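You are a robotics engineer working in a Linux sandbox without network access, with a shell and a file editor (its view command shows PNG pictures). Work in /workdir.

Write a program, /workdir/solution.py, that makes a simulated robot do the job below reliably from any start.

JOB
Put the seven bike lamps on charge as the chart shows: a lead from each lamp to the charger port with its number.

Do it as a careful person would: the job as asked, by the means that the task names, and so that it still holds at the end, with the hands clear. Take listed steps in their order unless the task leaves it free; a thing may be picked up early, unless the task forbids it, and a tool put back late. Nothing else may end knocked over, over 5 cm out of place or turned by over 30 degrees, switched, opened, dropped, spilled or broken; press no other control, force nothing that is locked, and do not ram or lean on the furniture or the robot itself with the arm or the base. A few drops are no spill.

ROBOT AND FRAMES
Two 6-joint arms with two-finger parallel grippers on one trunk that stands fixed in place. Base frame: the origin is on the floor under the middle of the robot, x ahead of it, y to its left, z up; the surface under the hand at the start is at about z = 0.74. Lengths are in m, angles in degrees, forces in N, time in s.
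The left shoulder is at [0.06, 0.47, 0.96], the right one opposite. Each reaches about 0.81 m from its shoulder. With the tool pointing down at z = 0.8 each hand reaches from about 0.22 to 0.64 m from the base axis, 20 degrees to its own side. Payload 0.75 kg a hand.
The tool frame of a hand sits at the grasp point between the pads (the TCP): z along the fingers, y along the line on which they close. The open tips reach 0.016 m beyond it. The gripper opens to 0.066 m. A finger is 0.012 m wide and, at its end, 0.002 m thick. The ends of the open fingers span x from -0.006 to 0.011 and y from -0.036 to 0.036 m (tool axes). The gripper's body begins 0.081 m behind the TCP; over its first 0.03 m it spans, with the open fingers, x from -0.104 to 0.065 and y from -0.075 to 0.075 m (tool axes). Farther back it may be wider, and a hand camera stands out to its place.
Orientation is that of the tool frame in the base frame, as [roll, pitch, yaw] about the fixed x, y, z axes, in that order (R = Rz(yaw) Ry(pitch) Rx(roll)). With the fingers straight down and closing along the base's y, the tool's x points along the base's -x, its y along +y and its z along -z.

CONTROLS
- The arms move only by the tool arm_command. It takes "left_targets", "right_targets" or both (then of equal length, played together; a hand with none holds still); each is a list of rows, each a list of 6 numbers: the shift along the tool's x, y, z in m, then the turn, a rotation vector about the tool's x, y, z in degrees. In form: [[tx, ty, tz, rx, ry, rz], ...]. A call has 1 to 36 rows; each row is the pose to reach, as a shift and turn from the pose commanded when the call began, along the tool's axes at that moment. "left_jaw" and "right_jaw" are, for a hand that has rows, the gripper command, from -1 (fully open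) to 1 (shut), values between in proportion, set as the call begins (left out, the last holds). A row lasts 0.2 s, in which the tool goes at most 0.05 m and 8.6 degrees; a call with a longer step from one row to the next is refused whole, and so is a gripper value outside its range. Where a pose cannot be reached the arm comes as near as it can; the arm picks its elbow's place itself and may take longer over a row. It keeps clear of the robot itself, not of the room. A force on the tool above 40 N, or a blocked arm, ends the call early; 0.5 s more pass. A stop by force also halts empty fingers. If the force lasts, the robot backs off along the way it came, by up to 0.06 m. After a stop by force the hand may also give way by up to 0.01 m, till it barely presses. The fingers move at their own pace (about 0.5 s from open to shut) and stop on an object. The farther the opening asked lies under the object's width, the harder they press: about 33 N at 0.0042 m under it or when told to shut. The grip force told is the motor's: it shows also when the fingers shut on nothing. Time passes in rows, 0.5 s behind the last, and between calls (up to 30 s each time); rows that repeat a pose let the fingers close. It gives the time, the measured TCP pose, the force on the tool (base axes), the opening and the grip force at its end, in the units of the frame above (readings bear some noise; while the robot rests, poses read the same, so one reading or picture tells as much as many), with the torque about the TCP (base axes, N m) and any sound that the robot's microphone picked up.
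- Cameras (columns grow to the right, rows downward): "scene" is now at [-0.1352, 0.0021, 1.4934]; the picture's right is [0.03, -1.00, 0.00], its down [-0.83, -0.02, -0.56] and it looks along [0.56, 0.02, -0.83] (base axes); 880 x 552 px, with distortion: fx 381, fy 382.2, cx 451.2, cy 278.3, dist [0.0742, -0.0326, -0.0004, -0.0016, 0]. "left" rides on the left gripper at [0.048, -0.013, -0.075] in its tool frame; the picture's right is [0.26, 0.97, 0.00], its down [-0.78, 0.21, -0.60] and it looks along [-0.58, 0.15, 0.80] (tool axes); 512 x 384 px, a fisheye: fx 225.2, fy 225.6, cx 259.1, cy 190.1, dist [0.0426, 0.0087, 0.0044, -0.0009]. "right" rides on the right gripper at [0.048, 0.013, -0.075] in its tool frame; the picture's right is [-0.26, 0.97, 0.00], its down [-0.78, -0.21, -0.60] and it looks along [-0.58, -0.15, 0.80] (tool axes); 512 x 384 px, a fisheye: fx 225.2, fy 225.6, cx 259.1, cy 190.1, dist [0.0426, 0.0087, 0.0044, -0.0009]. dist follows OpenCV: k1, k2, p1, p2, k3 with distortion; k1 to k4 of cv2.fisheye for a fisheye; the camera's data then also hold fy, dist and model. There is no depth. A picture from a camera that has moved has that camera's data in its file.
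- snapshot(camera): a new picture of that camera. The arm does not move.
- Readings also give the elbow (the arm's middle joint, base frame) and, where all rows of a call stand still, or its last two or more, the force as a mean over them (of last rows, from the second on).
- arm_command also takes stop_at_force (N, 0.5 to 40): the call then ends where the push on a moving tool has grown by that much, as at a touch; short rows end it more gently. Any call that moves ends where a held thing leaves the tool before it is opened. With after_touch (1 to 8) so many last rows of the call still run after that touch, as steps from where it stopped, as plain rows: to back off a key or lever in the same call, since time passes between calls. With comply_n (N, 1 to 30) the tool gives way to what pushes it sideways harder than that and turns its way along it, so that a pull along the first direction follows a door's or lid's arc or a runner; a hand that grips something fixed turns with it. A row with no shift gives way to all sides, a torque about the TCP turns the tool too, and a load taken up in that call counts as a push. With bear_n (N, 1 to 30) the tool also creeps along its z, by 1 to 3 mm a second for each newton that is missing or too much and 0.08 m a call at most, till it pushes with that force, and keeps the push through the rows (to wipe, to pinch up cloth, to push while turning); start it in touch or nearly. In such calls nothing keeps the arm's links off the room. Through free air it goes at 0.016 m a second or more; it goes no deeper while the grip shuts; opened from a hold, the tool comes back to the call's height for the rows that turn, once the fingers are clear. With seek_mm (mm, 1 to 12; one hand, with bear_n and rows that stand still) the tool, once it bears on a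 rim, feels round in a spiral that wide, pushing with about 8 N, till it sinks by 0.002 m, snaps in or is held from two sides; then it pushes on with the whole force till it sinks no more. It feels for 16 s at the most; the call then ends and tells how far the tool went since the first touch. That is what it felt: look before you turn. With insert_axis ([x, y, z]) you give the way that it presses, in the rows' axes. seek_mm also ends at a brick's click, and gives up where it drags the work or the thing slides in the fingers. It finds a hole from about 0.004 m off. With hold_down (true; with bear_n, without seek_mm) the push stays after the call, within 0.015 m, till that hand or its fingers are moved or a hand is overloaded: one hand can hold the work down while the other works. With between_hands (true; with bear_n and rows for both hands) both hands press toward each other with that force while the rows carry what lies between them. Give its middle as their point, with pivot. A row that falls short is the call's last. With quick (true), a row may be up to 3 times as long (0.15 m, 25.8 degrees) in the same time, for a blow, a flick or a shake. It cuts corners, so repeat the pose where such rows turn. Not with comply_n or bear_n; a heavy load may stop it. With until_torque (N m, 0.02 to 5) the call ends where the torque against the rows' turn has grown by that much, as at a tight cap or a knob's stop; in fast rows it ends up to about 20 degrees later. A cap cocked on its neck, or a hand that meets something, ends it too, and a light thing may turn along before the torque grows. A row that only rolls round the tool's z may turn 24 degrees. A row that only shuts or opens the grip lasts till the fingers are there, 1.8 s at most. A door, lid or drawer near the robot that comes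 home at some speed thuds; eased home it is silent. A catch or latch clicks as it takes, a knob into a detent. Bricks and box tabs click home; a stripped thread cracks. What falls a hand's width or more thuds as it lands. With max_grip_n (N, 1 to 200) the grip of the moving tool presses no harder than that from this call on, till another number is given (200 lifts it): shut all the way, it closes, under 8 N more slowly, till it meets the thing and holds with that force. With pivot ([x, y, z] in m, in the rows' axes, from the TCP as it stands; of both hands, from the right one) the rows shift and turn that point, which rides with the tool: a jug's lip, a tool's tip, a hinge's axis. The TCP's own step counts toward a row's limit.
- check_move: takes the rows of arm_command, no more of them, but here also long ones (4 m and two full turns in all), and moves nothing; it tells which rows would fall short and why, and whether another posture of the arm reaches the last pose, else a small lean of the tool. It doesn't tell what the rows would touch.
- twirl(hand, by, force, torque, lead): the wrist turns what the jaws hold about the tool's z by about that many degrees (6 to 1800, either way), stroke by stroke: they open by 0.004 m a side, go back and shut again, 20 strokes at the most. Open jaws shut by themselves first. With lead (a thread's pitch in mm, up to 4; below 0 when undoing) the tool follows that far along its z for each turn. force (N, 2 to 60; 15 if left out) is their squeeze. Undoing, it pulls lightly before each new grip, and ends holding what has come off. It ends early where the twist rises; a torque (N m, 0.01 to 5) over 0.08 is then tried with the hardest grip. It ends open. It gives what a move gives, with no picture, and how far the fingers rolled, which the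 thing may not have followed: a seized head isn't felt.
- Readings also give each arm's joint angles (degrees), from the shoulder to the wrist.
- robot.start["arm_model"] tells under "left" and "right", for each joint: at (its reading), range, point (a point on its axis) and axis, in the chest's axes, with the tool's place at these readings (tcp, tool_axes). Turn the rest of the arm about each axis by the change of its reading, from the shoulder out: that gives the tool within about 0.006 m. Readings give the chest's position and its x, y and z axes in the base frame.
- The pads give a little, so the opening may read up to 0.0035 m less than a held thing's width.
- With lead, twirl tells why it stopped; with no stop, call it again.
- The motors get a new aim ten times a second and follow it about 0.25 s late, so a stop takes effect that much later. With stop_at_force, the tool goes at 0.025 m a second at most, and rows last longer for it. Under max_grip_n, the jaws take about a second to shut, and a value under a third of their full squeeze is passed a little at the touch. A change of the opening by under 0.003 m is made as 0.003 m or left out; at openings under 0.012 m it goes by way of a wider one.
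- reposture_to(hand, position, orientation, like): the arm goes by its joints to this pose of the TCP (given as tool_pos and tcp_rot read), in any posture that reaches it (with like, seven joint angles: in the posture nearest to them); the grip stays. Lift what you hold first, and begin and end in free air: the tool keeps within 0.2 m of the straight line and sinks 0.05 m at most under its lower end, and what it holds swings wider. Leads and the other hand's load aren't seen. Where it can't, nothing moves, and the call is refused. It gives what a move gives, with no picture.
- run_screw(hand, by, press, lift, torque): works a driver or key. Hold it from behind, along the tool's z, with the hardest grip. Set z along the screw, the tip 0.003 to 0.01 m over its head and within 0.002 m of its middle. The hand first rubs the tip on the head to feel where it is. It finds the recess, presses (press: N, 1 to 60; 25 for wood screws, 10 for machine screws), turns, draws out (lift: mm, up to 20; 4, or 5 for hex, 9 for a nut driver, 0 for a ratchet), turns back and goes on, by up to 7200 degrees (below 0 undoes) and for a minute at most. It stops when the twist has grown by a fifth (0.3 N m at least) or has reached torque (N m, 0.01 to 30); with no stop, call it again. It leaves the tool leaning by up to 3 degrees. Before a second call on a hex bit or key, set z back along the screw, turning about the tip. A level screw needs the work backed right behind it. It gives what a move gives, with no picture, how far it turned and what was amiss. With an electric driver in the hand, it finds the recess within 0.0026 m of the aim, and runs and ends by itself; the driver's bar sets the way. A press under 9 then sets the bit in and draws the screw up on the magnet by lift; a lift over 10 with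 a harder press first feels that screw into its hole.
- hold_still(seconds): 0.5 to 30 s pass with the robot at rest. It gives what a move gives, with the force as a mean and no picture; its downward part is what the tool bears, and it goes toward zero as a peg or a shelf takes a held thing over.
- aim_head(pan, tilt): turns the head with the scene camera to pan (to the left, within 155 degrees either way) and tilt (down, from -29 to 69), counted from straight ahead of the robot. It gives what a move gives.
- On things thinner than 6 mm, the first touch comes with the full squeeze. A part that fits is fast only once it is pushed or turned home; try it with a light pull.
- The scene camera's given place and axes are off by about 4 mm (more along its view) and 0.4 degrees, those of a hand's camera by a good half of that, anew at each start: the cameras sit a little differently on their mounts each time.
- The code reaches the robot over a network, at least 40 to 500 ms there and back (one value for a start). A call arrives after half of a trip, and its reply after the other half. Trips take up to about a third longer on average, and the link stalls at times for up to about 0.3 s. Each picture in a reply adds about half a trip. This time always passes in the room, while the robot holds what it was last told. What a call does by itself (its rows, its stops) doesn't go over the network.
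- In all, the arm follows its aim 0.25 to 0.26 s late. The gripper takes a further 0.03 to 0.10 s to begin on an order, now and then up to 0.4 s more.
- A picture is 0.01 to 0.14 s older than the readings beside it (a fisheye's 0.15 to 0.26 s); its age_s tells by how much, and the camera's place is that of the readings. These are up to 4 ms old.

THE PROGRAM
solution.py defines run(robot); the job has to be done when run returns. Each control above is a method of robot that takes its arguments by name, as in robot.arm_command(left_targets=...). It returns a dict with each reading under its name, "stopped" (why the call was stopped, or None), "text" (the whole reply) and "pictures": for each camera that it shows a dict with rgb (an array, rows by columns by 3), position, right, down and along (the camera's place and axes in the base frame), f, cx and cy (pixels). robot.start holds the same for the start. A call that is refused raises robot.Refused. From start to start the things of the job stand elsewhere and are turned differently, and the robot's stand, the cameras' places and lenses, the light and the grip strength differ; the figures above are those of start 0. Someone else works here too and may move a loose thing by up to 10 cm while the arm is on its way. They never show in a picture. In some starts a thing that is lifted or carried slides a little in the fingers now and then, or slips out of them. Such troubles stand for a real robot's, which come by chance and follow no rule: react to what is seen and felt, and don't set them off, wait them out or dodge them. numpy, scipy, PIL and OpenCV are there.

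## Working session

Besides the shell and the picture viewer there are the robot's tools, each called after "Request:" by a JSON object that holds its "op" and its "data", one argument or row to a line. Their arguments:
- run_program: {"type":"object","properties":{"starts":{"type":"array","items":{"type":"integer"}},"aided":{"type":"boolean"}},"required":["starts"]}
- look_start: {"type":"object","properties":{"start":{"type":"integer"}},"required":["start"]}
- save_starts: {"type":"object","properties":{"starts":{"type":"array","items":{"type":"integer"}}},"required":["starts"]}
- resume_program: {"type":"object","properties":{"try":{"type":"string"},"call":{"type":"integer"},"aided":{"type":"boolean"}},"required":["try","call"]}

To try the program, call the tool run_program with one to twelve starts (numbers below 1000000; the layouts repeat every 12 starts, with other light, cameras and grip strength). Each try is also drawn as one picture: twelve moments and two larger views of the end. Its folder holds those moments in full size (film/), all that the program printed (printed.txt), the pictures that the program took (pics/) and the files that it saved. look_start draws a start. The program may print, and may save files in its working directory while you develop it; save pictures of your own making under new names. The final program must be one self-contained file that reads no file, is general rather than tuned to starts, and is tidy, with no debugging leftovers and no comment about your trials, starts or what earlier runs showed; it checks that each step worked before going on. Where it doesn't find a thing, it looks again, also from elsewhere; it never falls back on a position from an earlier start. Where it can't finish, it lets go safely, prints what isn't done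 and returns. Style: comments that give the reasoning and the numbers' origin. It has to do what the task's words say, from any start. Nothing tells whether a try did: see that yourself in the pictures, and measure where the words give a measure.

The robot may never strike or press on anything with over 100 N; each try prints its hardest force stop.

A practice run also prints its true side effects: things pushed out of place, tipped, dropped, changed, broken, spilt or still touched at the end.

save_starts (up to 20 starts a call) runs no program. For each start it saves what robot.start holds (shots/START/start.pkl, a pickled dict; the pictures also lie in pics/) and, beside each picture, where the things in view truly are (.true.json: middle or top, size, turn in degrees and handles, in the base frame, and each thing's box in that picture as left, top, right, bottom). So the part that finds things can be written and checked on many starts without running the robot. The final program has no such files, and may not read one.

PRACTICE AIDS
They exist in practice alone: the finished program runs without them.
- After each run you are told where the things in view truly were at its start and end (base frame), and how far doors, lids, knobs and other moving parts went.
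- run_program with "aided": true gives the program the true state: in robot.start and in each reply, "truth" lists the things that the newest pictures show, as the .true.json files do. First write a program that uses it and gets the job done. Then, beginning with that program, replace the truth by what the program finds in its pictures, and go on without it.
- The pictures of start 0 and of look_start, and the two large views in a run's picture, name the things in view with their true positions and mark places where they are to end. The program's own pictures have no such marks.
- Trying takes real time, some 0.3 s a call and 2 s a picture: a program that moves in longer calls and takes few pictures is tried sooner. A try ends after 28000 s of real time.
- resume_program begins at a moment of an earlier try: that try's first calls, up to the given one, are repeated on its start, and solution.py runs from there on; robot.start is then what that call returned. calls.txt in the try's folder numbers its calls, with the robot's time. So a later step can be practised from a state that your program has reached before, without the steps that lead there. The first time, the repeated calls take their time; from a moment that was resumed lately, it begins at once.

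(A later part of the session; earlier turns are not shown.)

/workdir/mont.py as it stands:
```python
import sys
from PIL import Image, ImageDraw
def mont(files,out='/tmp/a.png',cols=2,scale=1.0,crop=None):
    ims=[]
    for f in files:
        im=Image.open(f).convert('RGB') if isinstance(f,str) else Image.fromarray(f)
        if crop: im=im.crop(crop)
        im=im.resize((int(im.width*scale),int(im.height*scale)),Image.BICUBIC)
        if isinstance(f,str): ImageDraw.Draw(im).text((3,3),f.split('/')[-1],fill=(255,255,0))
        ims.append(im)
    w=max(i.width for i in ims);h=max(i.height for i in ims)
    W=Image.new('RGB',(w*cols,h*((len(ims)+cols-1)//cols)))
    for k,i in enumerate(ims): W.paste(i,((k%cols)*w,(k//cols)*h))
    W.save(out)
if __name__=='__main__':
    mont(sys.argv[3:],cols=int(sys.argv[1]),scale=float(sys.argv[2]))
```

View /tmp/a.png

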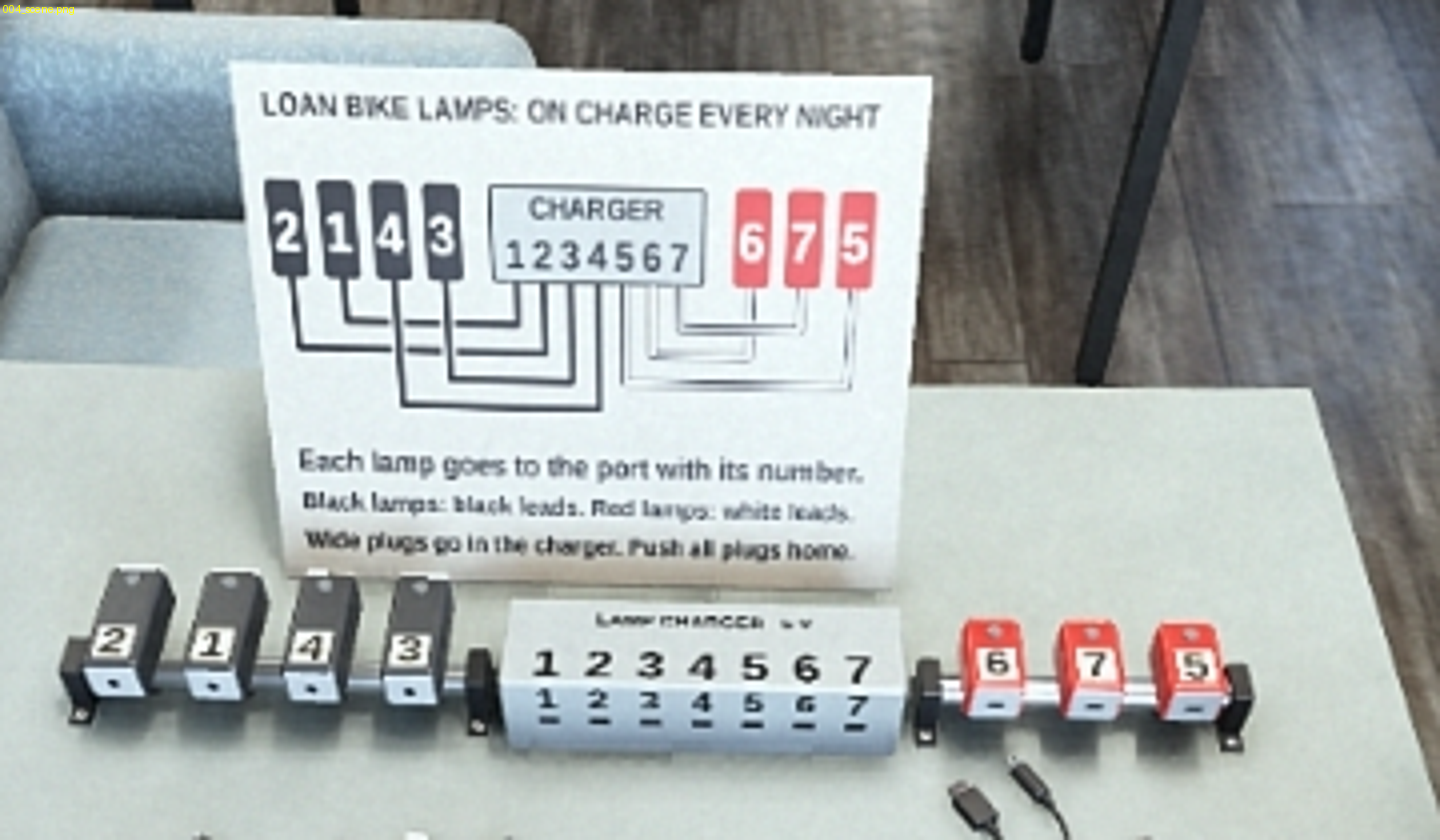

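View /tmp/b.png

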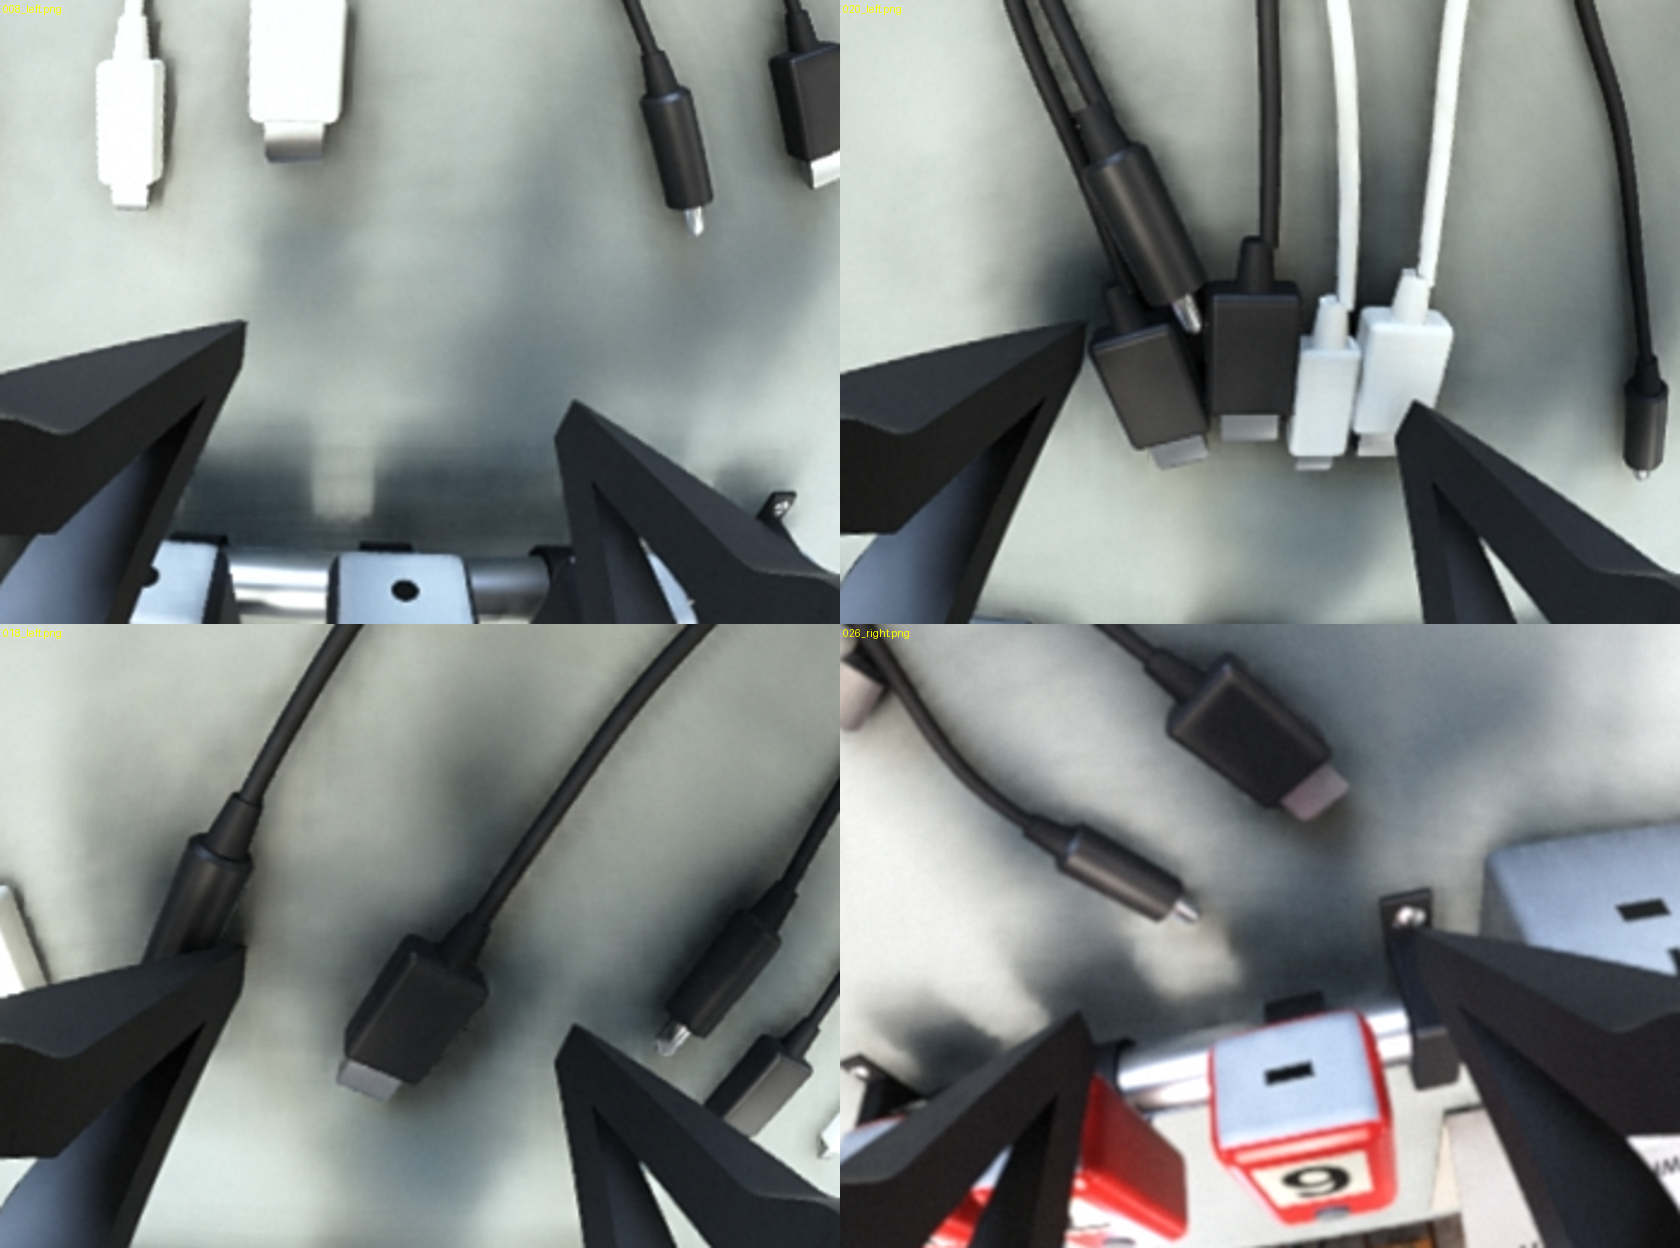

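```bash
cd /workdir
cat > lib.py <<'EOF'
import numpy as np, pickle, time, cv2
from scipy.spatial.transform import Rotation as Rot
def R_of(r): return Rot.from_euler('xyz', r, degrees=True).as_matrix()
def rot(ax,d): return Rot.from_euler(ax,d,degrees=True).as_matrix()
DOWN=np.diag([-1.,1,-1])
def tool(yaw=0,pitch=0,roll=0): return rot('z',yaw)@rot('x',roll)@rot('y',-pitch)@DOWN
SH={'left':np.array([0.06,0.47,0.96]),'right':np.array([0.06,-0.47,0.96])}
L1=np.hypot(0.3,0.06); A1=np.degrees(np.arctan2(0.06,0.3)); L2=0.3; L3=0.1998
def fk(h,q):
    # q: azimuth, shoulder, elbow, roll, bend, spin (own sign convention)
    Rz=rot('z',q[0]); p=SH[h]+Rz@rot('y',q[1]+A1)@[0,0,L1]
    R=Rz@rot('y',q[1]+q[2]); p=p+R@[0,0,L2]
    R=R@rot('z',q[3])@rot('y',q[4])@rot('z',q[5])
    return p+R[:,2]*L3,R
def ik(h,p,R):
    w=np.array(p)-R[:,2]*L3-SH[h]; az=np.degrees(np.arctan2(w[1],w[0])); r=np.hypot(w[0],w[1]); d=np.linalg.norm(w)
    e=np.degrees(np.arccos(np.clip((d*d-L1*L1-L2*L2)/(2*L1*L2),-1,1)))
    s=np.degrees(np.arctan2(r,w[2])-np.arctan2(L2*np.sin(np.radians(e)),L1+L2*np.cos(np.radians(e))))
    M=(rot('z',az)@rot('y',s+e)).T@R
    return np.r_[az,s-A1,e+A1,Rot.from_matrix(M).as_euler('ZYZ',degrees=True)]
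class Cam:
    def __init__(s,pic):
        s.rgb=pic.get('rgb'); s.p=np.array(pic['position'],float); s.R=np.array([pic['right'],pic['down'],pic['along']],float).T
        u,_,vt=np.linalg.svd(s.R); s.R=u@vt
        s.f=np.array([pic['f'],pic['fy']]); s.c=np.array([pic['cx'],pic['cy']]); s.k=np.array(pic['dist'],float); s.fish=pic['model']=='fisheye'
    def pix(s,X):
        X=np.asarray(X,float); k=s.k
        if s.fish:
            r=np.hypot(X[...,0],X[...,1])+1e-12; t=np.arctan2(r,X[...,2]); t2=t*t
            d=t*(1+t2*(k[0]+t2*(k[1]+t2*(k[2]+t2*k[3]))))/r
            return X[...,:2]*d[...,None]*s.f+s.c
        x=X[...,0]/X[...,2];y=X[...,1]/X[...,2];r2=x*x+y*y;g=1+r2*(k[0]+r2*(k[1]+r2*k[4]))
        return np.stack([x*g+2*k[2]*x*y+k[3]*(r2+2*x*x),y*g+k[2]*(r2+2*y*y)+2*k[3]*x*y],-1)*s.f+s.c
    def proj(s,P): return s.pix((np.asarray(P,float)-s.p)@s.R)
    def ray(s,uv):
        uv=np.asarray(uv,float); m=(uv-s.c)/s.f; k=s.k
        if s.fish:
            d=np.linalg.norm(m,axis=-1)+1e-12; t=d.copy()
            for _ in range(12): t2=t*t; t=d/(1+t2*(k[0]+t2*(k[1]+t2*(k[2]+t2*k[3]))))
            v=np.concatenate([m*(np.sin(t)/d)[...,None],np.cos(t)[...,None]],-1)
        else:
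            x=m.copy()
            for _ in range(12): x=x+(uv-s.pix(np.concatenate([x,np.ones_like(x[...,:1])],-1)))/s.f
            v=np.concatenate([x,np.ones_like(x[...,:1])],-1); v/=np.linalg.norm(v,axis=-1,keepdims=True)
        return v@s.R.T
    def onz(s,uv,z):
        v=s.ray(uv); return s.p+v*((z-s.p[2])/v[...,2])[...,None]
    def warp(s,P,img=None):
        uv=s.proj(P).astype(np.float32)
        return cv2.remap(s.rgb if img is None else img,uv[...,0],uv[...,1],cv2.INTER_CUBIC)
def top(cam,x0,x1,y0,y1,z,res):
    X,Y=np.meshgrid(np.arange(x1,x0,-res),np.arange(y1,y0,-res),indexing='ij')
    return cam.warp(np.stack([X,Y,np.full_like(X,z)],-1))
class Bot:
    def __init__(s,robot,verbose=True):
        s.r=robot; s.last=robot.start; s.log=[]; s.verbose=verbose
        s.cmd={h:s.pose(h) for h in SH}
    def pose(s,h): return np.array(s.last[h+'_tool_pos']),R_of(s.last[h+'_tcp_rot'])
    def rows(s,h,p,R,n):
        p0,R0=s.cmd[h]; d=R0.T@(np.array(p)-p0); rv=Rot.from_matrix(R0.T@R).as_rotvec(degrees=True)
        return [list(map(float,np.r_[d,rv]*(i+1)/n)) for i in range(n)]
    def move(s,goals,step=0.04,hold=0,**k):
        n=1
        for h,(p,R) in goals.items():
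            p0,R0=s.cmd[h]
            n=max(n,int(np.ceil(np.linalg.norm(p-p0)/step)),int(np.ceil(np.degrees(Rot.from_matrix(R0.T@R).magnitude())/8)))
        a={h+'_targets':s.rows(h,p,R,n) for h,(p,R) in goals.items()}
        for v in a.values(): v+= [v[-1]]*hold
        t=time.time(); s.last=s.r.arm_command(**a,**k)
        for h,(p,R) in goals.items(): s.cmd[h]=(np.array(p,float),R)
        s.log.append(dict(kind='move',cmd=dict(s.cmd),r=s.last,k=k,real=time.time()-t,hands=list(goals)))
        return s.last
    def snap(s,c,tag=''):
        r=s.r.snapshot(camera=c); s.log.append(dict(kind='pic',cam=c,pic=r['pictures'][c],truth=r.get('truth'),r=s.last,tag=tag)); return Cam(r['pictures'][c])
    def save(s): pickle.dump(s.log,open('log.pkl','wb'))
EOF
python3 - <<'EOF'
import pickle,sys
sys.path.insert(0,'/workdir')
from lib import *
np.set_printoptions(precision=2,suppress=True)
L=pickle.load(open('/workdir/runs/003_start0/log.pkl','rb'))
for r in L[3:12:2]+L[-4::2]:
    for h in SH:
        if h+'_tool_pos' in r: print(h,ik(h,r[h+'_tool_pos'],R_of(r[h+'_tcp_rot'])),r[h+'_joint angles'])
EOF
cat > solution.py <<'EOF'
import sys; sys.path.insert(0,'/workdir')
from lib import *
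def run(robot):
    b=Bot(robot); t0=time.time()
    A=np.array
    b.move({'left':(A([0.33,0.45,0.98]),tool()),'right':(A([0.33,-0.42,0.98]),tool())})
    robot.aim_head(pan=0,tilt=50)
    b.snap('scene')
    b.move({'left':(A([0.40,0.22,0.90]),tool()),'right':(A([0.40,-0.14,0.90]),tool())},hold=1)
    b.snap('left');b.snap('right')
    b.move({'left':(A([0.44,0.22,0.83]),tool(0,30)),'right':(A([0.44,-0.14,0.83]),tool(0,30))},hold=1,left_jaw=0.2,right_jaw=0.2)
    b.snap('left');b.snap('right')
    b.move({'left':(A([0.50,0.22,0.80]),tool(0,30)),'right':(A([0.50,-0.19,0.80]),tool(0,30))},hold=1)
    b.snap('left');b.snap('right')
    b.move({'left':(A([0.50,0.30,0.80]),tool(0,30)),'right':(A([0.50,-0.03,0.79]),tool(0,30))},hold=1)
    b.snap('left');b.snap('right')
    b.save(); print(t0%10000,time.time()%10000)
EOF
```

```text
left [-29.47  26.26  94.1   -0.16  59.68 -29.3 ] [29.5, 26.4, 0.0, 93.9, 0.2, 59.8, 29.2]
right [ 10.18 -13.59 120.67   0.79  73.19  10.15] [10.2, -13.4, 0.0, 120.5, 0.8, 73.2, 10.1]
left [-27.89  36.92  88.27  -0.23  55.16 -27.95] [27.9, 37.0, 0.0, 88.1, 0.2, 55.2, 27.9]
right [ 10.19 -13.61 120.69   0.79  73.19  10.16] [10.2, -13.4, 0.0, 120.5, 0.8, 73.2, 10.1]
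left [-33.11  30.49 107.46  32.11  25.23 -60.4 ] [33.1, 30.6, 0.0, 107.3, -31.9, 25.3, 60.1]
right [ 10.19 -13.62 120.7    0.79  73.19  10.16] [10.2, -13.5, 0.0, 120.6, 0.8, 73.2, 10.1]
left [-51.3   49.94  66.82  25.49  49.83 -65.42] [51.3, 50.1, 0.0, 66.6, -25.4, 50.0, 65.3]
right [ 10.14 -13.59 120.69   0.79  73.17  10.11] [10.2, -13.5, 0.0, 120.6, 0.8, 73.2, 10.1]
left [-44.91  64.91  33.27   0.36  81.61 -45.07] [44.9, 65.2, 0.0, 32.8, -0.4, 81.8, 45.1]
right [ 10.15 -13.61 120.71   0.79  73.17  10.12] [10.2, -13.5, 0.0, 120.6, 0.8, 73.2, 10.1]
left [ -4.35  -6.9  130.66  -0.71  56.09  -3.95] [4.4, -6.8, 0.0, 130.5, 0.7, 56.2, 4.0]
right [37.5  33.59 80.94  0.42 65.31 37.13] [37.5, 33.7, 0.0, 80.8, 0.5, 65.4, 37.0]
left [ -4.36  -6.94 130.73  -0.71  56.06  -3.96] [4.4, -6.8, 0.0, 130.6, 0.7, 56.2, 4.0]
right [ 39.97  37.56  90.54 -27.57  34.97  60.81] [40.0, 37.7, 0.0, 90.4, -27.4, 35.0, 60.7]
```

Request:
{"op": "run_program", "data": {
  "starts": [13,14,15,21],
  "aided": true
}}

```text
start 13: the program ran to its end; ended at 15 s after 15 calls; force stops 0; side effects: none; picture: runs/004_start13/film.png
truly, at the start (base frame, m): black charging lead middle [0.311, 0.365, 0.743]; wide flat plug middle [0.446, 0.357, 0.745], turned -96.0 degrees; round plug middle [0.399, 0.323, 0.746], turned -90.0 degrees; black charging lead middle [0.344, 0.08, 0.742]; wide flat plug middle [0.43, 0.162, 0.745], turned -57.0 degrees; round plug middle [0.453, 0.127, 0.746], turned -57.0 degrees; black charging lead middle [0.293, -0.023, 0.743]; wide flat plug middle [0.403, 0.039, 0.745], turned -66.0 degrees; round plug middle [0.398, 0.003, 0.746], turned -62.0 degrees; black charging lead middle [0.343, -0.2, 0.742]; wide flat plug middle [0.437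, -0.132, 0.745], turned -58.0 degrees; round plug middle [0.46, -0.168, 0.746], turned -58.0 degrees; white charging lead middle [0.358, 0.284, 0.742]; wide flat plug middle [0.474, 0.262, 0.745], turned -108.0 degrees; small flat plug middle [0.459, 0.224, 0.744], turned -114.0 degrees; white charging lead middle [0.328, -0.073, 0.742]
truly, at the end (base frame, m): black charging lead middle [0.311, 0.365, 0.743]; wide flat plug middle [0.446, 0.357, 0.745], turned -96.0 degrees; round plug middle [0.399, 0.323, 0.746], turned -90.0 degrees; black charging lead middle [0.344, 0.08, 0.742]; wide flat plug middle [0.43, 0.162, 0.745], turned -57.0 degrees; round plug middle [0.453, 0.127, 0.746], turned -57.0 degrees; black charging lead middle [0.293, -0.023, 0.743]; wide flat plug middle [0.403, 0.039, 0.745], turned -66.0 degrees; round plug middle [0.398, 0.003, 0.746], turned -62.0 degrees; black charging lead middle [0.343, -0.2, 0.742]; wide flat plug middle [0.437, -0.132, 0.745], turned -58.0 degrees; round plug middle [0.46, -0.168, 0.746], turned -58.0 degrees; white charging lead middle [0.358, 0.284, 0.742]; wide flat plug middle [0.474, 0.262, 0.745], turned -108.0 degrees; small flat plug middle [0.459, 0.224, 0.744], turned -114.0 degrees; white charging lead middle [0.328, -0.073, 0.742]
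4815.7072558403015 4876.309808969498

start 14: the program ran to its end; ended at 15 s after 15 calls; force stops 0; side effects: none; picture: runs/004_start14/film.png
truly, at the start (base frame, m): black charging lead middle [0.346, 0.333, 0.742]; wide flat plug middle [0.454, 0.383, 0.745], turned -75.0 degrees; round plug middle [0.464, 0.343, 0.746], turned -75.0 degrees; black charging lead middle [0.333, 0.117, 0.742]; wide flat plug middle [0.451, 0.129, 0.745], turned -94.0 degrees; round plug middle [0.448, 0.087, 0.746], turned -94.0 degrees; black charging lead middle [0.329, -0.007, 0.742]; wide flat plug middle [0.436, 0.046, 0.745], turned -74.0 degrees; round plug middle [0.447, 0.005, 0.746], turned -74.0 degrees; black charging lead middle [0.353, -0.225, 0.743]; wide flat plug middle [0.446, -0.151, 0.745], turned -61.0 degrees; round plug middle [0.467, -0.187, 0.746], turned -61.0 degrees; white charging lead middle [0.317, 0.247, 0.742]; wide flat plug middle [0.435, 0.239, 0.745], turned -104.0 degrees; small flat plug middle [0.424, 0.198, 0.744], turned -104.0 degrees; white charging lead middle [0.353, -0.089, 0.742]
truly, at the end (base frame, m): black charging lead middle [0.346, 0.333, 0.742]; wide flat plug middle [0.454, 0.383, 0.745], turned -75.0 degrees; round plug middle [0.464, 0.343, 0.746], turned -75.0 degrees; black charging lead middle [0.333, 0.117, 0.742]; wide flat plug middle [0.451, 0.129, 0.745], turned -94.0 degrees; round plug middle [0.448, 0.087, 0.746], turned -94.0 degrees; black charging lead middle [0.329, -0.007, 0.742]; wide flat plug middle [0.436, 0.046, 0.745], turned -74.0 degrees; round plug middle [0.447, 0.005, 0.746], turned -74.0 degrees; black charging lead middle [0.353, -0.225, 0.743];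 wide flat plug middle [0.446, -0.151, 0.745], turned -61.0 degrees; round plug middle [0.467, -0.187, 0.746], turned -61.0 degrees; white charging lead middle [0.317, 0.247, 0.742]; wide flat plug middle [0.435, 0.239, 0.745], turned -104.0 degrees; small flat plug middle [0.424, 0.198, 0.744], turned -104.0 degrees; white charging lead middle [0.353, -0.089, 0.742]
4809.578612804413 4863.457523822784

start 15: the program ran to its end; ended at 14 s after 15 calls; force stops 0; side effects: none; picture: runs/004_start15/film.png
truly, at the start (base frame, m): black charging lead middle [0.377, 0.302, 0.742]; wide flat plug middle [0.493, 0.325, 0.745], turned -89.0 degrees; round plug middle [0.495, 0.283, 0.746], turned -89.0 degrees; black charging lead middle [0.281, 0.108, 0.742]; wide flat plug middle [0.391, 0.152, 0.745], turned -78.0 degrees; round plug middle [0.4, 0.111, 0.746], turned -78.0 degrees; black charging lead middle [0.333, 0.013, 0.742]; wide flat plug middle [0.448, 0.044, 0.745], turned -85.0 degrees; round plug middle [0.452, 0.002, 0.746], turned -85.0 degrees; black charging lead middle [0.308, -0.205, 0.742]; wide flat plug middle [0.406, -0.137, 0.745], turned -65.0 degrees; round plug middle [0.423, -0.175, 0.746], turned -65.0 degrees; white charging lead middle [0.272, 0.184, 0.742]; wide flat plug middle [0.374, 0.245, 0.745], turned -69.0 degrees; small flat plug middle [0.388, 0.205, 0.744], turned -69.0 degrees; white charging lead middle [0.335, -0.083, 0.742]
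truly, at the end (base frame, m): black charging lead middle [0.377, 0.302, 0.742]; wide flat plug middle [0.493, 0.325, 0.745], turned -89.0 degrees; round plug middle [0.495, 0.283, 0.746], turned -89.0 degrees; black charging lead middle [0.281, 0.108, 0.742]; wide flat plug middle [0.391, 0.152, 0.745], turned -78.0 degrees; round plug middle [0.4, 0.111, 0.746], turned -78.0 degrees; black charging lead middle [0.333, 0.013, 0.742]; wide flat plug middle [0.448, 0.044, 0.745], turned -85.0 degrees; round plug middle [0.452, 0.002, 0.746], turned -85.0 degrees; black charging lead middle [0.308, -0.205, 0.742]; wide flat plug middle [0.406, -0.137, 0.745], turned -65.0 degrees; round plug middle [0.423, -0.175, 0.746], turned -65.0 degrees; white charging lead middle [0.272, 0.184, 0.742]; wide flat plug middle [0.374, 0.245, 0.745], turned -69.0 degrees; small flat plug middle [0.388, 0.205, 0.744], turned -69.0 degrees; white charging lead middle [0.335, -0.083, 0.742]
4807.201936483383 4861.950803041458

start 21: the program ran to its end; ended at 16 s after 15 calls; force stops 0; side effects: none; picture: runs/004_start21/film.png
truly, at the start (base frame, m): black charging lead middle [0.333, 0.39, 0.742]; wide flat plug middle [0.453, 0.389, 0.745], turned -100.0 degrees; round plug middle [0.445, 0.348, 0.746], turned -100.0 degrees; black charging lead middle [0.305, 0.13, 0.742]; wide flat plug middle [0.426, 0.162, 0.745], turned -73.0 degrees; round plug middle [0.415, 0.129, 0.746], turned -82.0 degrees; black charging lead middle [0.333, 0.051, 0.742]; wide flat plug middle [0.448, 0.078, 0.745], turned -84.0 degrees; round plug middle [0.452, 0.037, 0.746], turned -88.0 degrees; black charging lead middle [0.358, -0.198, 0.742]; wide flat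 plug middle [0.449, -0.142, 0.745], turned -80.0 degrees; round plug middle [0.485, -0.174, 0.746], turned -73.0 degrees; white charging lead middle [0.384, 0.19, 0.742]; wide flat plug middle [0.495, 0.233, 0.745], turned -79.0 degrees; small flat plug middle [0.502, 0.191, 0.744], turned -79.0 degrees; white charging lead middle [0.283, -0.057, 0.742]
truly, at the end (base frame, m): black charging lead middle [0.333, 0.39, 0.742]; wide flat plug middle [0.453, 0.389, 0.745], turned -100.0 degrees; round plug middle [0.445, 0.348, 0.746], turned -100.0 degrees; black charging lead middle [0.305, 0.13, 0.742]; wide flat plug middle [0.426, 0.162, 0.745], turned -73.0 degrees; round plug middle [0.415, 0.129, 0.746], turned -82.0 degrees; black charging lead middle [0.333, 0.051, 0.742]; wide flat plug middle [0.448, 0.078, 0.745], turned -84.0 degrees; round plug middle [0.452, 0.037, 0.746], turned -88.0 degrees; black charging lead middle [0.358, -0.198, 0.742]; wide flat plug middle [0.449, -0.142, 0.745], turned -80.0 degrees; round plug middle [0.485, -0.174, 0.746], turned -73.0 degrees; white charging lead middle [0.384, 0.19, 0.742]; wide flat plug middle [0.495, 0.233, 0.745], turned -79.0 degrees; small flat plug middle [0.502, 0.191, 0.744], turned -79.0 degrees; white charging lead middle [0.283, -0.057, 0.742]
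4806.700357675552 4871.654570102692
```

```bash
ls /workdir/runs
```

```text
002_start0
003_start0
004_start13
004_start14
004_start15
004_start21
```

```bash
cd /workdir; python3 - <<'EOF'
from lib import *; from mont import mont
ims=[]
for s in (13,14,15,21):
    L=pickle.load(open(f'runs/004_start{s}/log.pkl','rb'))
    P=[e for e in L if e['kind']=='pic']
    ims+=[P[i]['pic']['rgb'] for i in (1,2,4,8)]
mont(ims,cols=4,scale=0.95)
ims=[]
for s in (13,14,15,21):
    L=pickle.load(open(f'runs/004_start{s}/log.pkl','rb'))
    P=[e for e in L if e['kind']=='pic']
    ims.append(top(Cam(P[0]['pic']),0.18,0.75,-0.4,0.5,0.745,0.001))
mont(ims,cols=2,out='/tmp/b.png')
EOF
```

```text
(no output)
```

View /tmp/a.png

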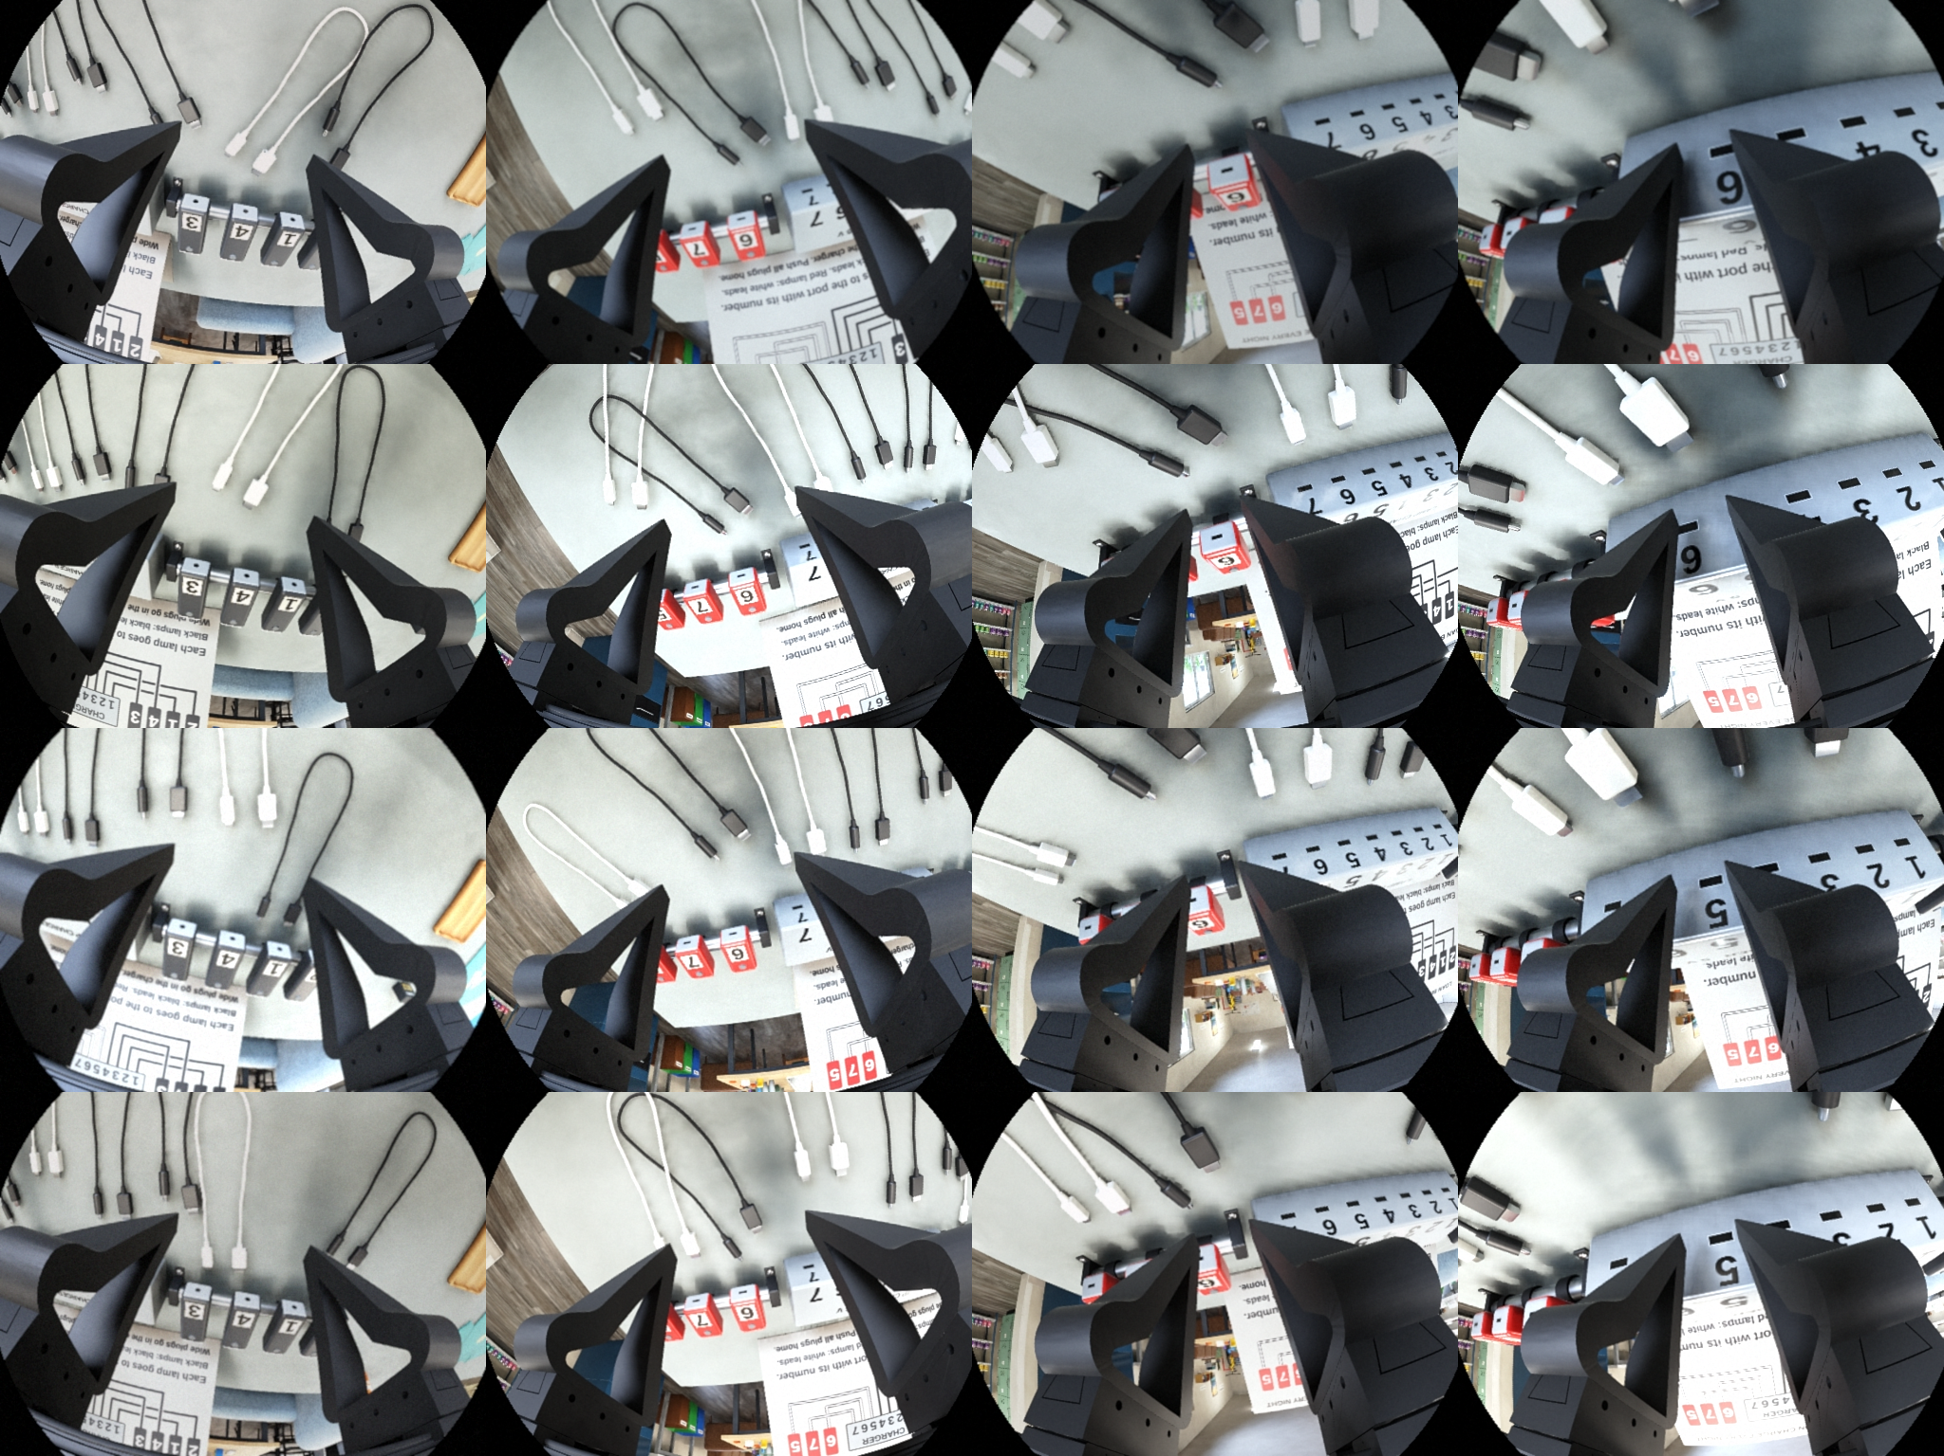

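View /tmp/b.png

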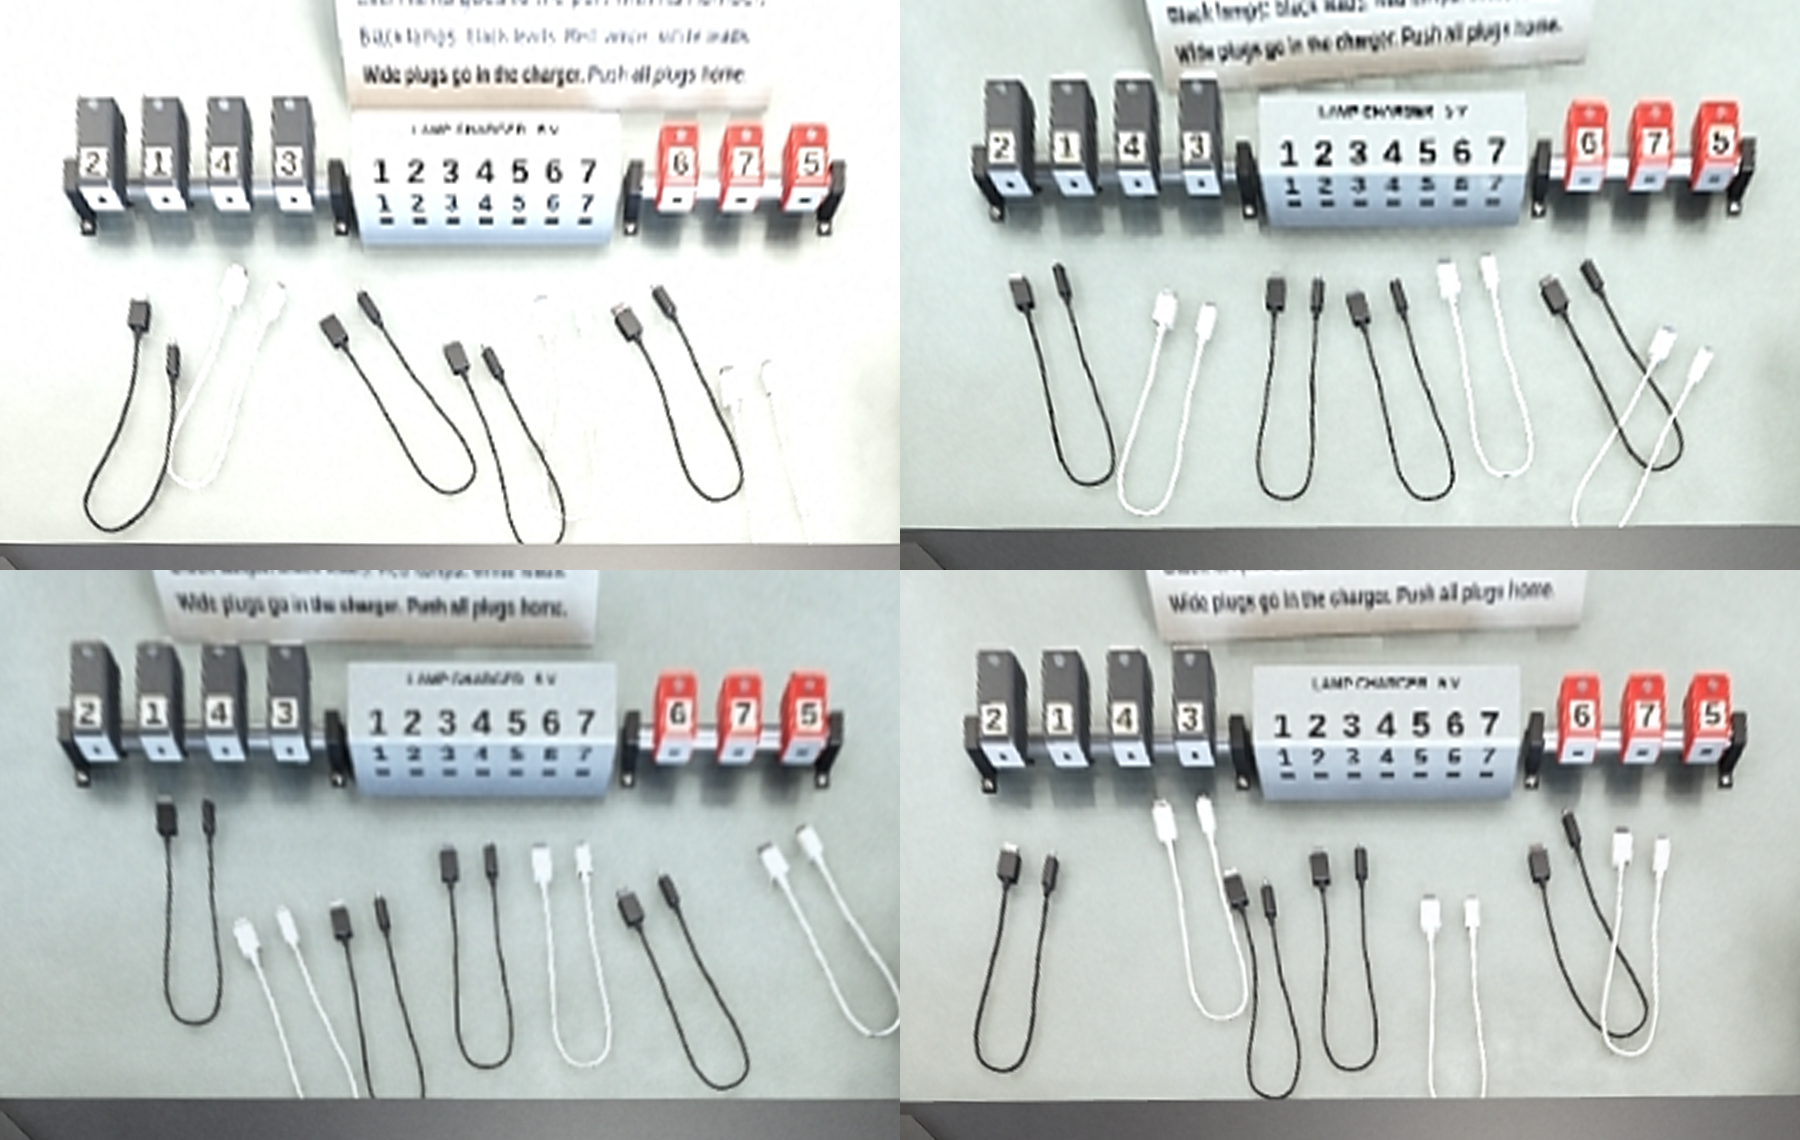

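```bash
cd /workdir
cat > blob.py <<'EOF'
from lib import *
def blobs(rgb,k=21,thr=0.55,amin=3,amax=900):
    g=cv2.GaussianBlur(rgb.astype(np.float32).mean(2),(0,0),0.5)
    bg=cv2.morphologyEx(g,cv2.MORPH_CLOSE,cv2.getStructuringElement(cv2.MORPH_ELLIPSE,(k,k)))
    r=g/np.maximum(bg,1)
    n,lab,st,ce=cv2.connectedComponentsWithStats(((r<thr)&(bg>55)).astype(np.uint8))
    out=[]
    for i in range(1,n):
        if not amin<=st[i,4]<=amax: continue
        x,y,w,h=st[i,:4]; x0,y0=max(x-3,0),max(y-3,0); sl=np.s_[y0:y+h+3,x0:x+w+3]
        m=(lab[sl]==i).astype(np.uint8); d1=cv2.dilate(m,np.ones((3,3),np.uint8)); ring=cv2.dilate(m,np.ones((5,5),np.uint8))-d1
        if ring.sum()==0 or np.percentile(r[sl][ring>0],10)<0.68: continue
        W=d1*np.clip(0.85-r[sl],0,0.45); yy,xx=np.mgrid[:m.shape[0],:m.shape[1]]
        out.append([x0+(W*xx).sum()/W.sum(),y0+(W*yy).sum()/W.sum(),st[i,4]])
    return np.array(out).reshape(-1,3)
EOF
python3 - <<'EOF'
from blob import *
np.set_printoptions(precision=4,suppress=True,linewidth=150)
L=pickle.load(open('runs/004_start21/log.pkl','rb'))
P=[e for e in L if e['kind']=='pic']
c=Cam(P[0]['pic']); B=blobs(c.rgb,7,0.7,1)
X=c.onz(B[:,:2],0.77); m=(X[:,0]>0.5)&(X[:,0]<0.58)&(X[:,1]<0.42)&(X[:,1]>-0.35)
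v=c.ray(B[m,:2]); 
Y=c.p+v*((0.526-c.p[0])/v[:,0])[:,None]
print(Y[np.argsort(Y[:,2])])
for i in (1,3,5,7,4,6,8):
    c=Cam(P[i]['pic']); B=blobs(c.rgb); v=c.ray(B[:,:2]); Y=c.p+v*((0.526-c.p[0])/v[:,0])[:,None]
    m=(Y[:,2]>0.74)&(Y[:,2]<0.81); print(i,c.p,np.c_[Y[m,1:],B[m,2]].round(3).tolist())
EOF
```

```text
[[ 0.526  -0.1291  0.7546]
 [ 0.526   0.1473  0.758 ]
 [ 0.526   0.1093  0.766 ]
 [ 0.526   0.0773  0.7662]
 [ 0.526   0.045   0.7664]
 [ 0.526   0.0126  0.7667]
 [ 0.526  -0.0194  0.7668]
 [ 0.526  -0.0513  0.7669]
 [ 0.526  -0.0834  0.7673]
 [ 0.526   0.1573  0.7681]
 [ 0.526  -0.1641  0.7733]
 [ 0.526  -0.2944  0.7758]
 [ 0.526  -0.1246  0.7759]
 [ 0.526  -0.2445  0.778 ]
 [ 0.526   0.3971  0.7808]
 [ 0.526  -0.1877  0.7831]
 [ 0.526   0.1092  0.7854]
 [ 0.526   0.3756  0.7863]
 [ 0.526  -0.0505  0.7863]
 [ 0.526   0.0123  0.7864]
 [ 0.526  -0.0192  0.7867]
 [ 0.526   0.3151  0.7867]
 [ 0.526   0.2544  0.787 ]
 [ 0.526   0.0437  0.7871]
 [ 0.526  -0.2484  0.7873]
 [ 0.526   0.1938  0.7875]
 [ 0.526   0.212   0.7879]
 [ 0.526   0.0773  0.788 ]
 [ 0.526  -0.0841  0.7881]
 [ 0.526  -0.1846  0.7891]
 [ 0.526  -0.1673  0.7895]
 [ 0.526  -0.2275  0.7902]
 [ 0.526  -0.2872  0.7912]
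 [ 0.526   0.1567  0.7914]
 [ 0.526  -0.3102  0.7948]
 [ 0.526   0.1425  0.7975]
 [ 0.526   0.2779  0.8041]
 [ 0.526   0.1718  0.8109]
 [ 0.526  -0.1461  0.8126]
 [ 0.526  -0.1795  0.8126]
 [ 0.526  -0.2615  0.8128]
 [ 0.526  -0.2042  0.8137]
 [ 0.526  -0.2387  0.8144]
 [ 0.526   0.2561  0.8149]
 [ 0.526   0.1066  0.8151]
 [ 0.526   0.0751  0.8153]
 [ 0.526   0.0432  0.8159]
 [ 0.526  -0.1214  0.8168]
 [ 0.526   0.1941  0.8171]
 [ 0.526   0.0119  0.8171]
 [ 0.526  -0.0493  0.8184]
 [ 0.526   0.228   0.8185]
 [ 0.526  -0.0185  0.8193]
 [ 0.526  -0.2363  0.8207]
 [ 0.526   0.335   0.8208]
 [ 0.526   0.2842  0.821 ]
 [ 0.526   0.1477  0.8213]
 [ 0.526  -0.0807  0.8222]
 [ 0.526   0.2458  0.8237]
 [ 0.526  -0.1615  0.8251]]
1 [0.35   0.2086 0.9761] [[0.195, 0.787, 6.0], [0.256, 0.786, 10.0], [0.319, 0.785, 6.0]]
3 [0.364  0.2079 0.8765] [[-0.049, 0.774, 16.0], [-0.019, 0.774, 19.0], [0.012, 0.773, 29.0], [0.043, 0.772, 33.0], [0.074, 0.771, 42.0], [-0.018, 0.787, 6.0], [0.105, 0.771, 49.0], [-0.018, 0.795, 19.0], [0.012, 0.792, 36.0], [0.043, 0.791, 43.0], [0.074, 0.79, 53.0], [0.106, 0.789, 58.0], [0.244, 0.772, 126.0], [0.207, 0.798, 84.0], [0.297, 0.771, 100.0], [0.366, 0.771, 588.0], [0.25, 0.79, 24.0], [0.246, 0.805, 85.0], [0.377, 0.787, 12.0], [0.379, 0.803, 19.0]]
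5 [0.419  0.2086 0.8436] [[0.162, 0.753, 103.0], [0.19, 0.744, 5.0], [0.041, 0.772, 48.0], [0.072, 0.771, 62.0], [0.103, 0.77, 82.0], [0.043, 0.785, 18.0], [0.073, 0.79, 85.0], [0.104, 0.789, 112.0], [0.19, 0.772, 74.0], [0.169, 0.783, 39.0], [0.237, 0.772, 80.0], [0.231, 0.793, 358.0], [0.29, 0.774, 322.0], [0.315, 0.788, 43.0], [0.238, 0.805, 62.0], [0.381, 0.787, 18.0], [0.481, 0.793, 356.0]]
7 [0.4207 0.2868 0.8359] [[0.173, 0.754, 108.0], [0.21, 0.785, 112.0], [0.187, 0.792, 56.0], [0.181, 0.808, 221.0], [0.301, 0.8, 577.0], [0.309, 0.79, 98.0], [0.509, 0.791, 478.0]]
4 [ 0.3623 -0.1259  0.8761] [[0.124, 0.763, 24.0], [0.09, 0.763, 33.0], [0.056, 0.763, 40.0], [0.021, 0.763, 48.0], [0.122, 0.782, 21.0], [-0.013, 0.762, 57.0], [0.089, 0.784, 45.0], [0.054, 0.784, 61.0], [-0.047, 0.762, 61.0], [0.02, 0.783, 76.0], [-0.081, 0.762, 65.0], [-0.013, 0.783, 93.0], [-0.115, 0.76, 43.0], [-0.047, 0.783, 110.0], [-0.079, 0.775, 5.0], [-0.016, 0.801, 4.0], [-0.028, 0.803, 12.0], [-0.215, 0.765, 109.0], [-0.167, 0.784, 11.0], [-0.121, 0.806, 7.0], [-0.252, 0.778, 13.0], [-0.161, 0.809, 18.0], [-0.383, 0.766, 45.0], [-0.296, 0.783, 15.0], [-0.605, 0.776, 181.0], [-0.649, 0.786, 30.0]]
6 [ 0.4212 -0.1781  0.8419] [[-0.136, 0.748, 189.0], [-0.008, 0.766, 63.0], [-0.043, 0.765, 80.0], [-0.077, 0.765, 115.0], [-0.043, 0.786, 140.0], [-0.079, 0.788, 135.0], [-0.175, 0.769, 33.0], [-0.303, 0.761, 558.0], [-0.204, 0.787, 16.0], [-0.174, 0.809, 31.0], [-0.298, 0.786, 40.0], [-0.491, 0.779, 165.0]]
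8 [ 0.4194 -0.0152  0.8315] [[0.157, 0.743, 49.0], [0.121, 0.764, 92.0], [0.085, 0.764, 126.0], [0.05, 0.764, 170.0], [0.119, 0.785, 113.0], [-0.007, 0.755, 42.0], [0.017, 0.763, 109.0], [0.085, 0.78, 109.0], [-0.02, 0.763, 205.0], [0.089, 0.79, 4.0], [-0.124, 0.743, 91.0], [-0.02, 0.785, 352.0], [-0.12, 0.753, 30.0], [-0.089, 0.763, 126.0], [-0.118, 0.773, 56.0], [-0.179, 0.786, 6.0], [-0.356, 0.777, 22.0], [-0.238, 0.786, 11.0], [-0.299, 0.785, 4.0]]
```

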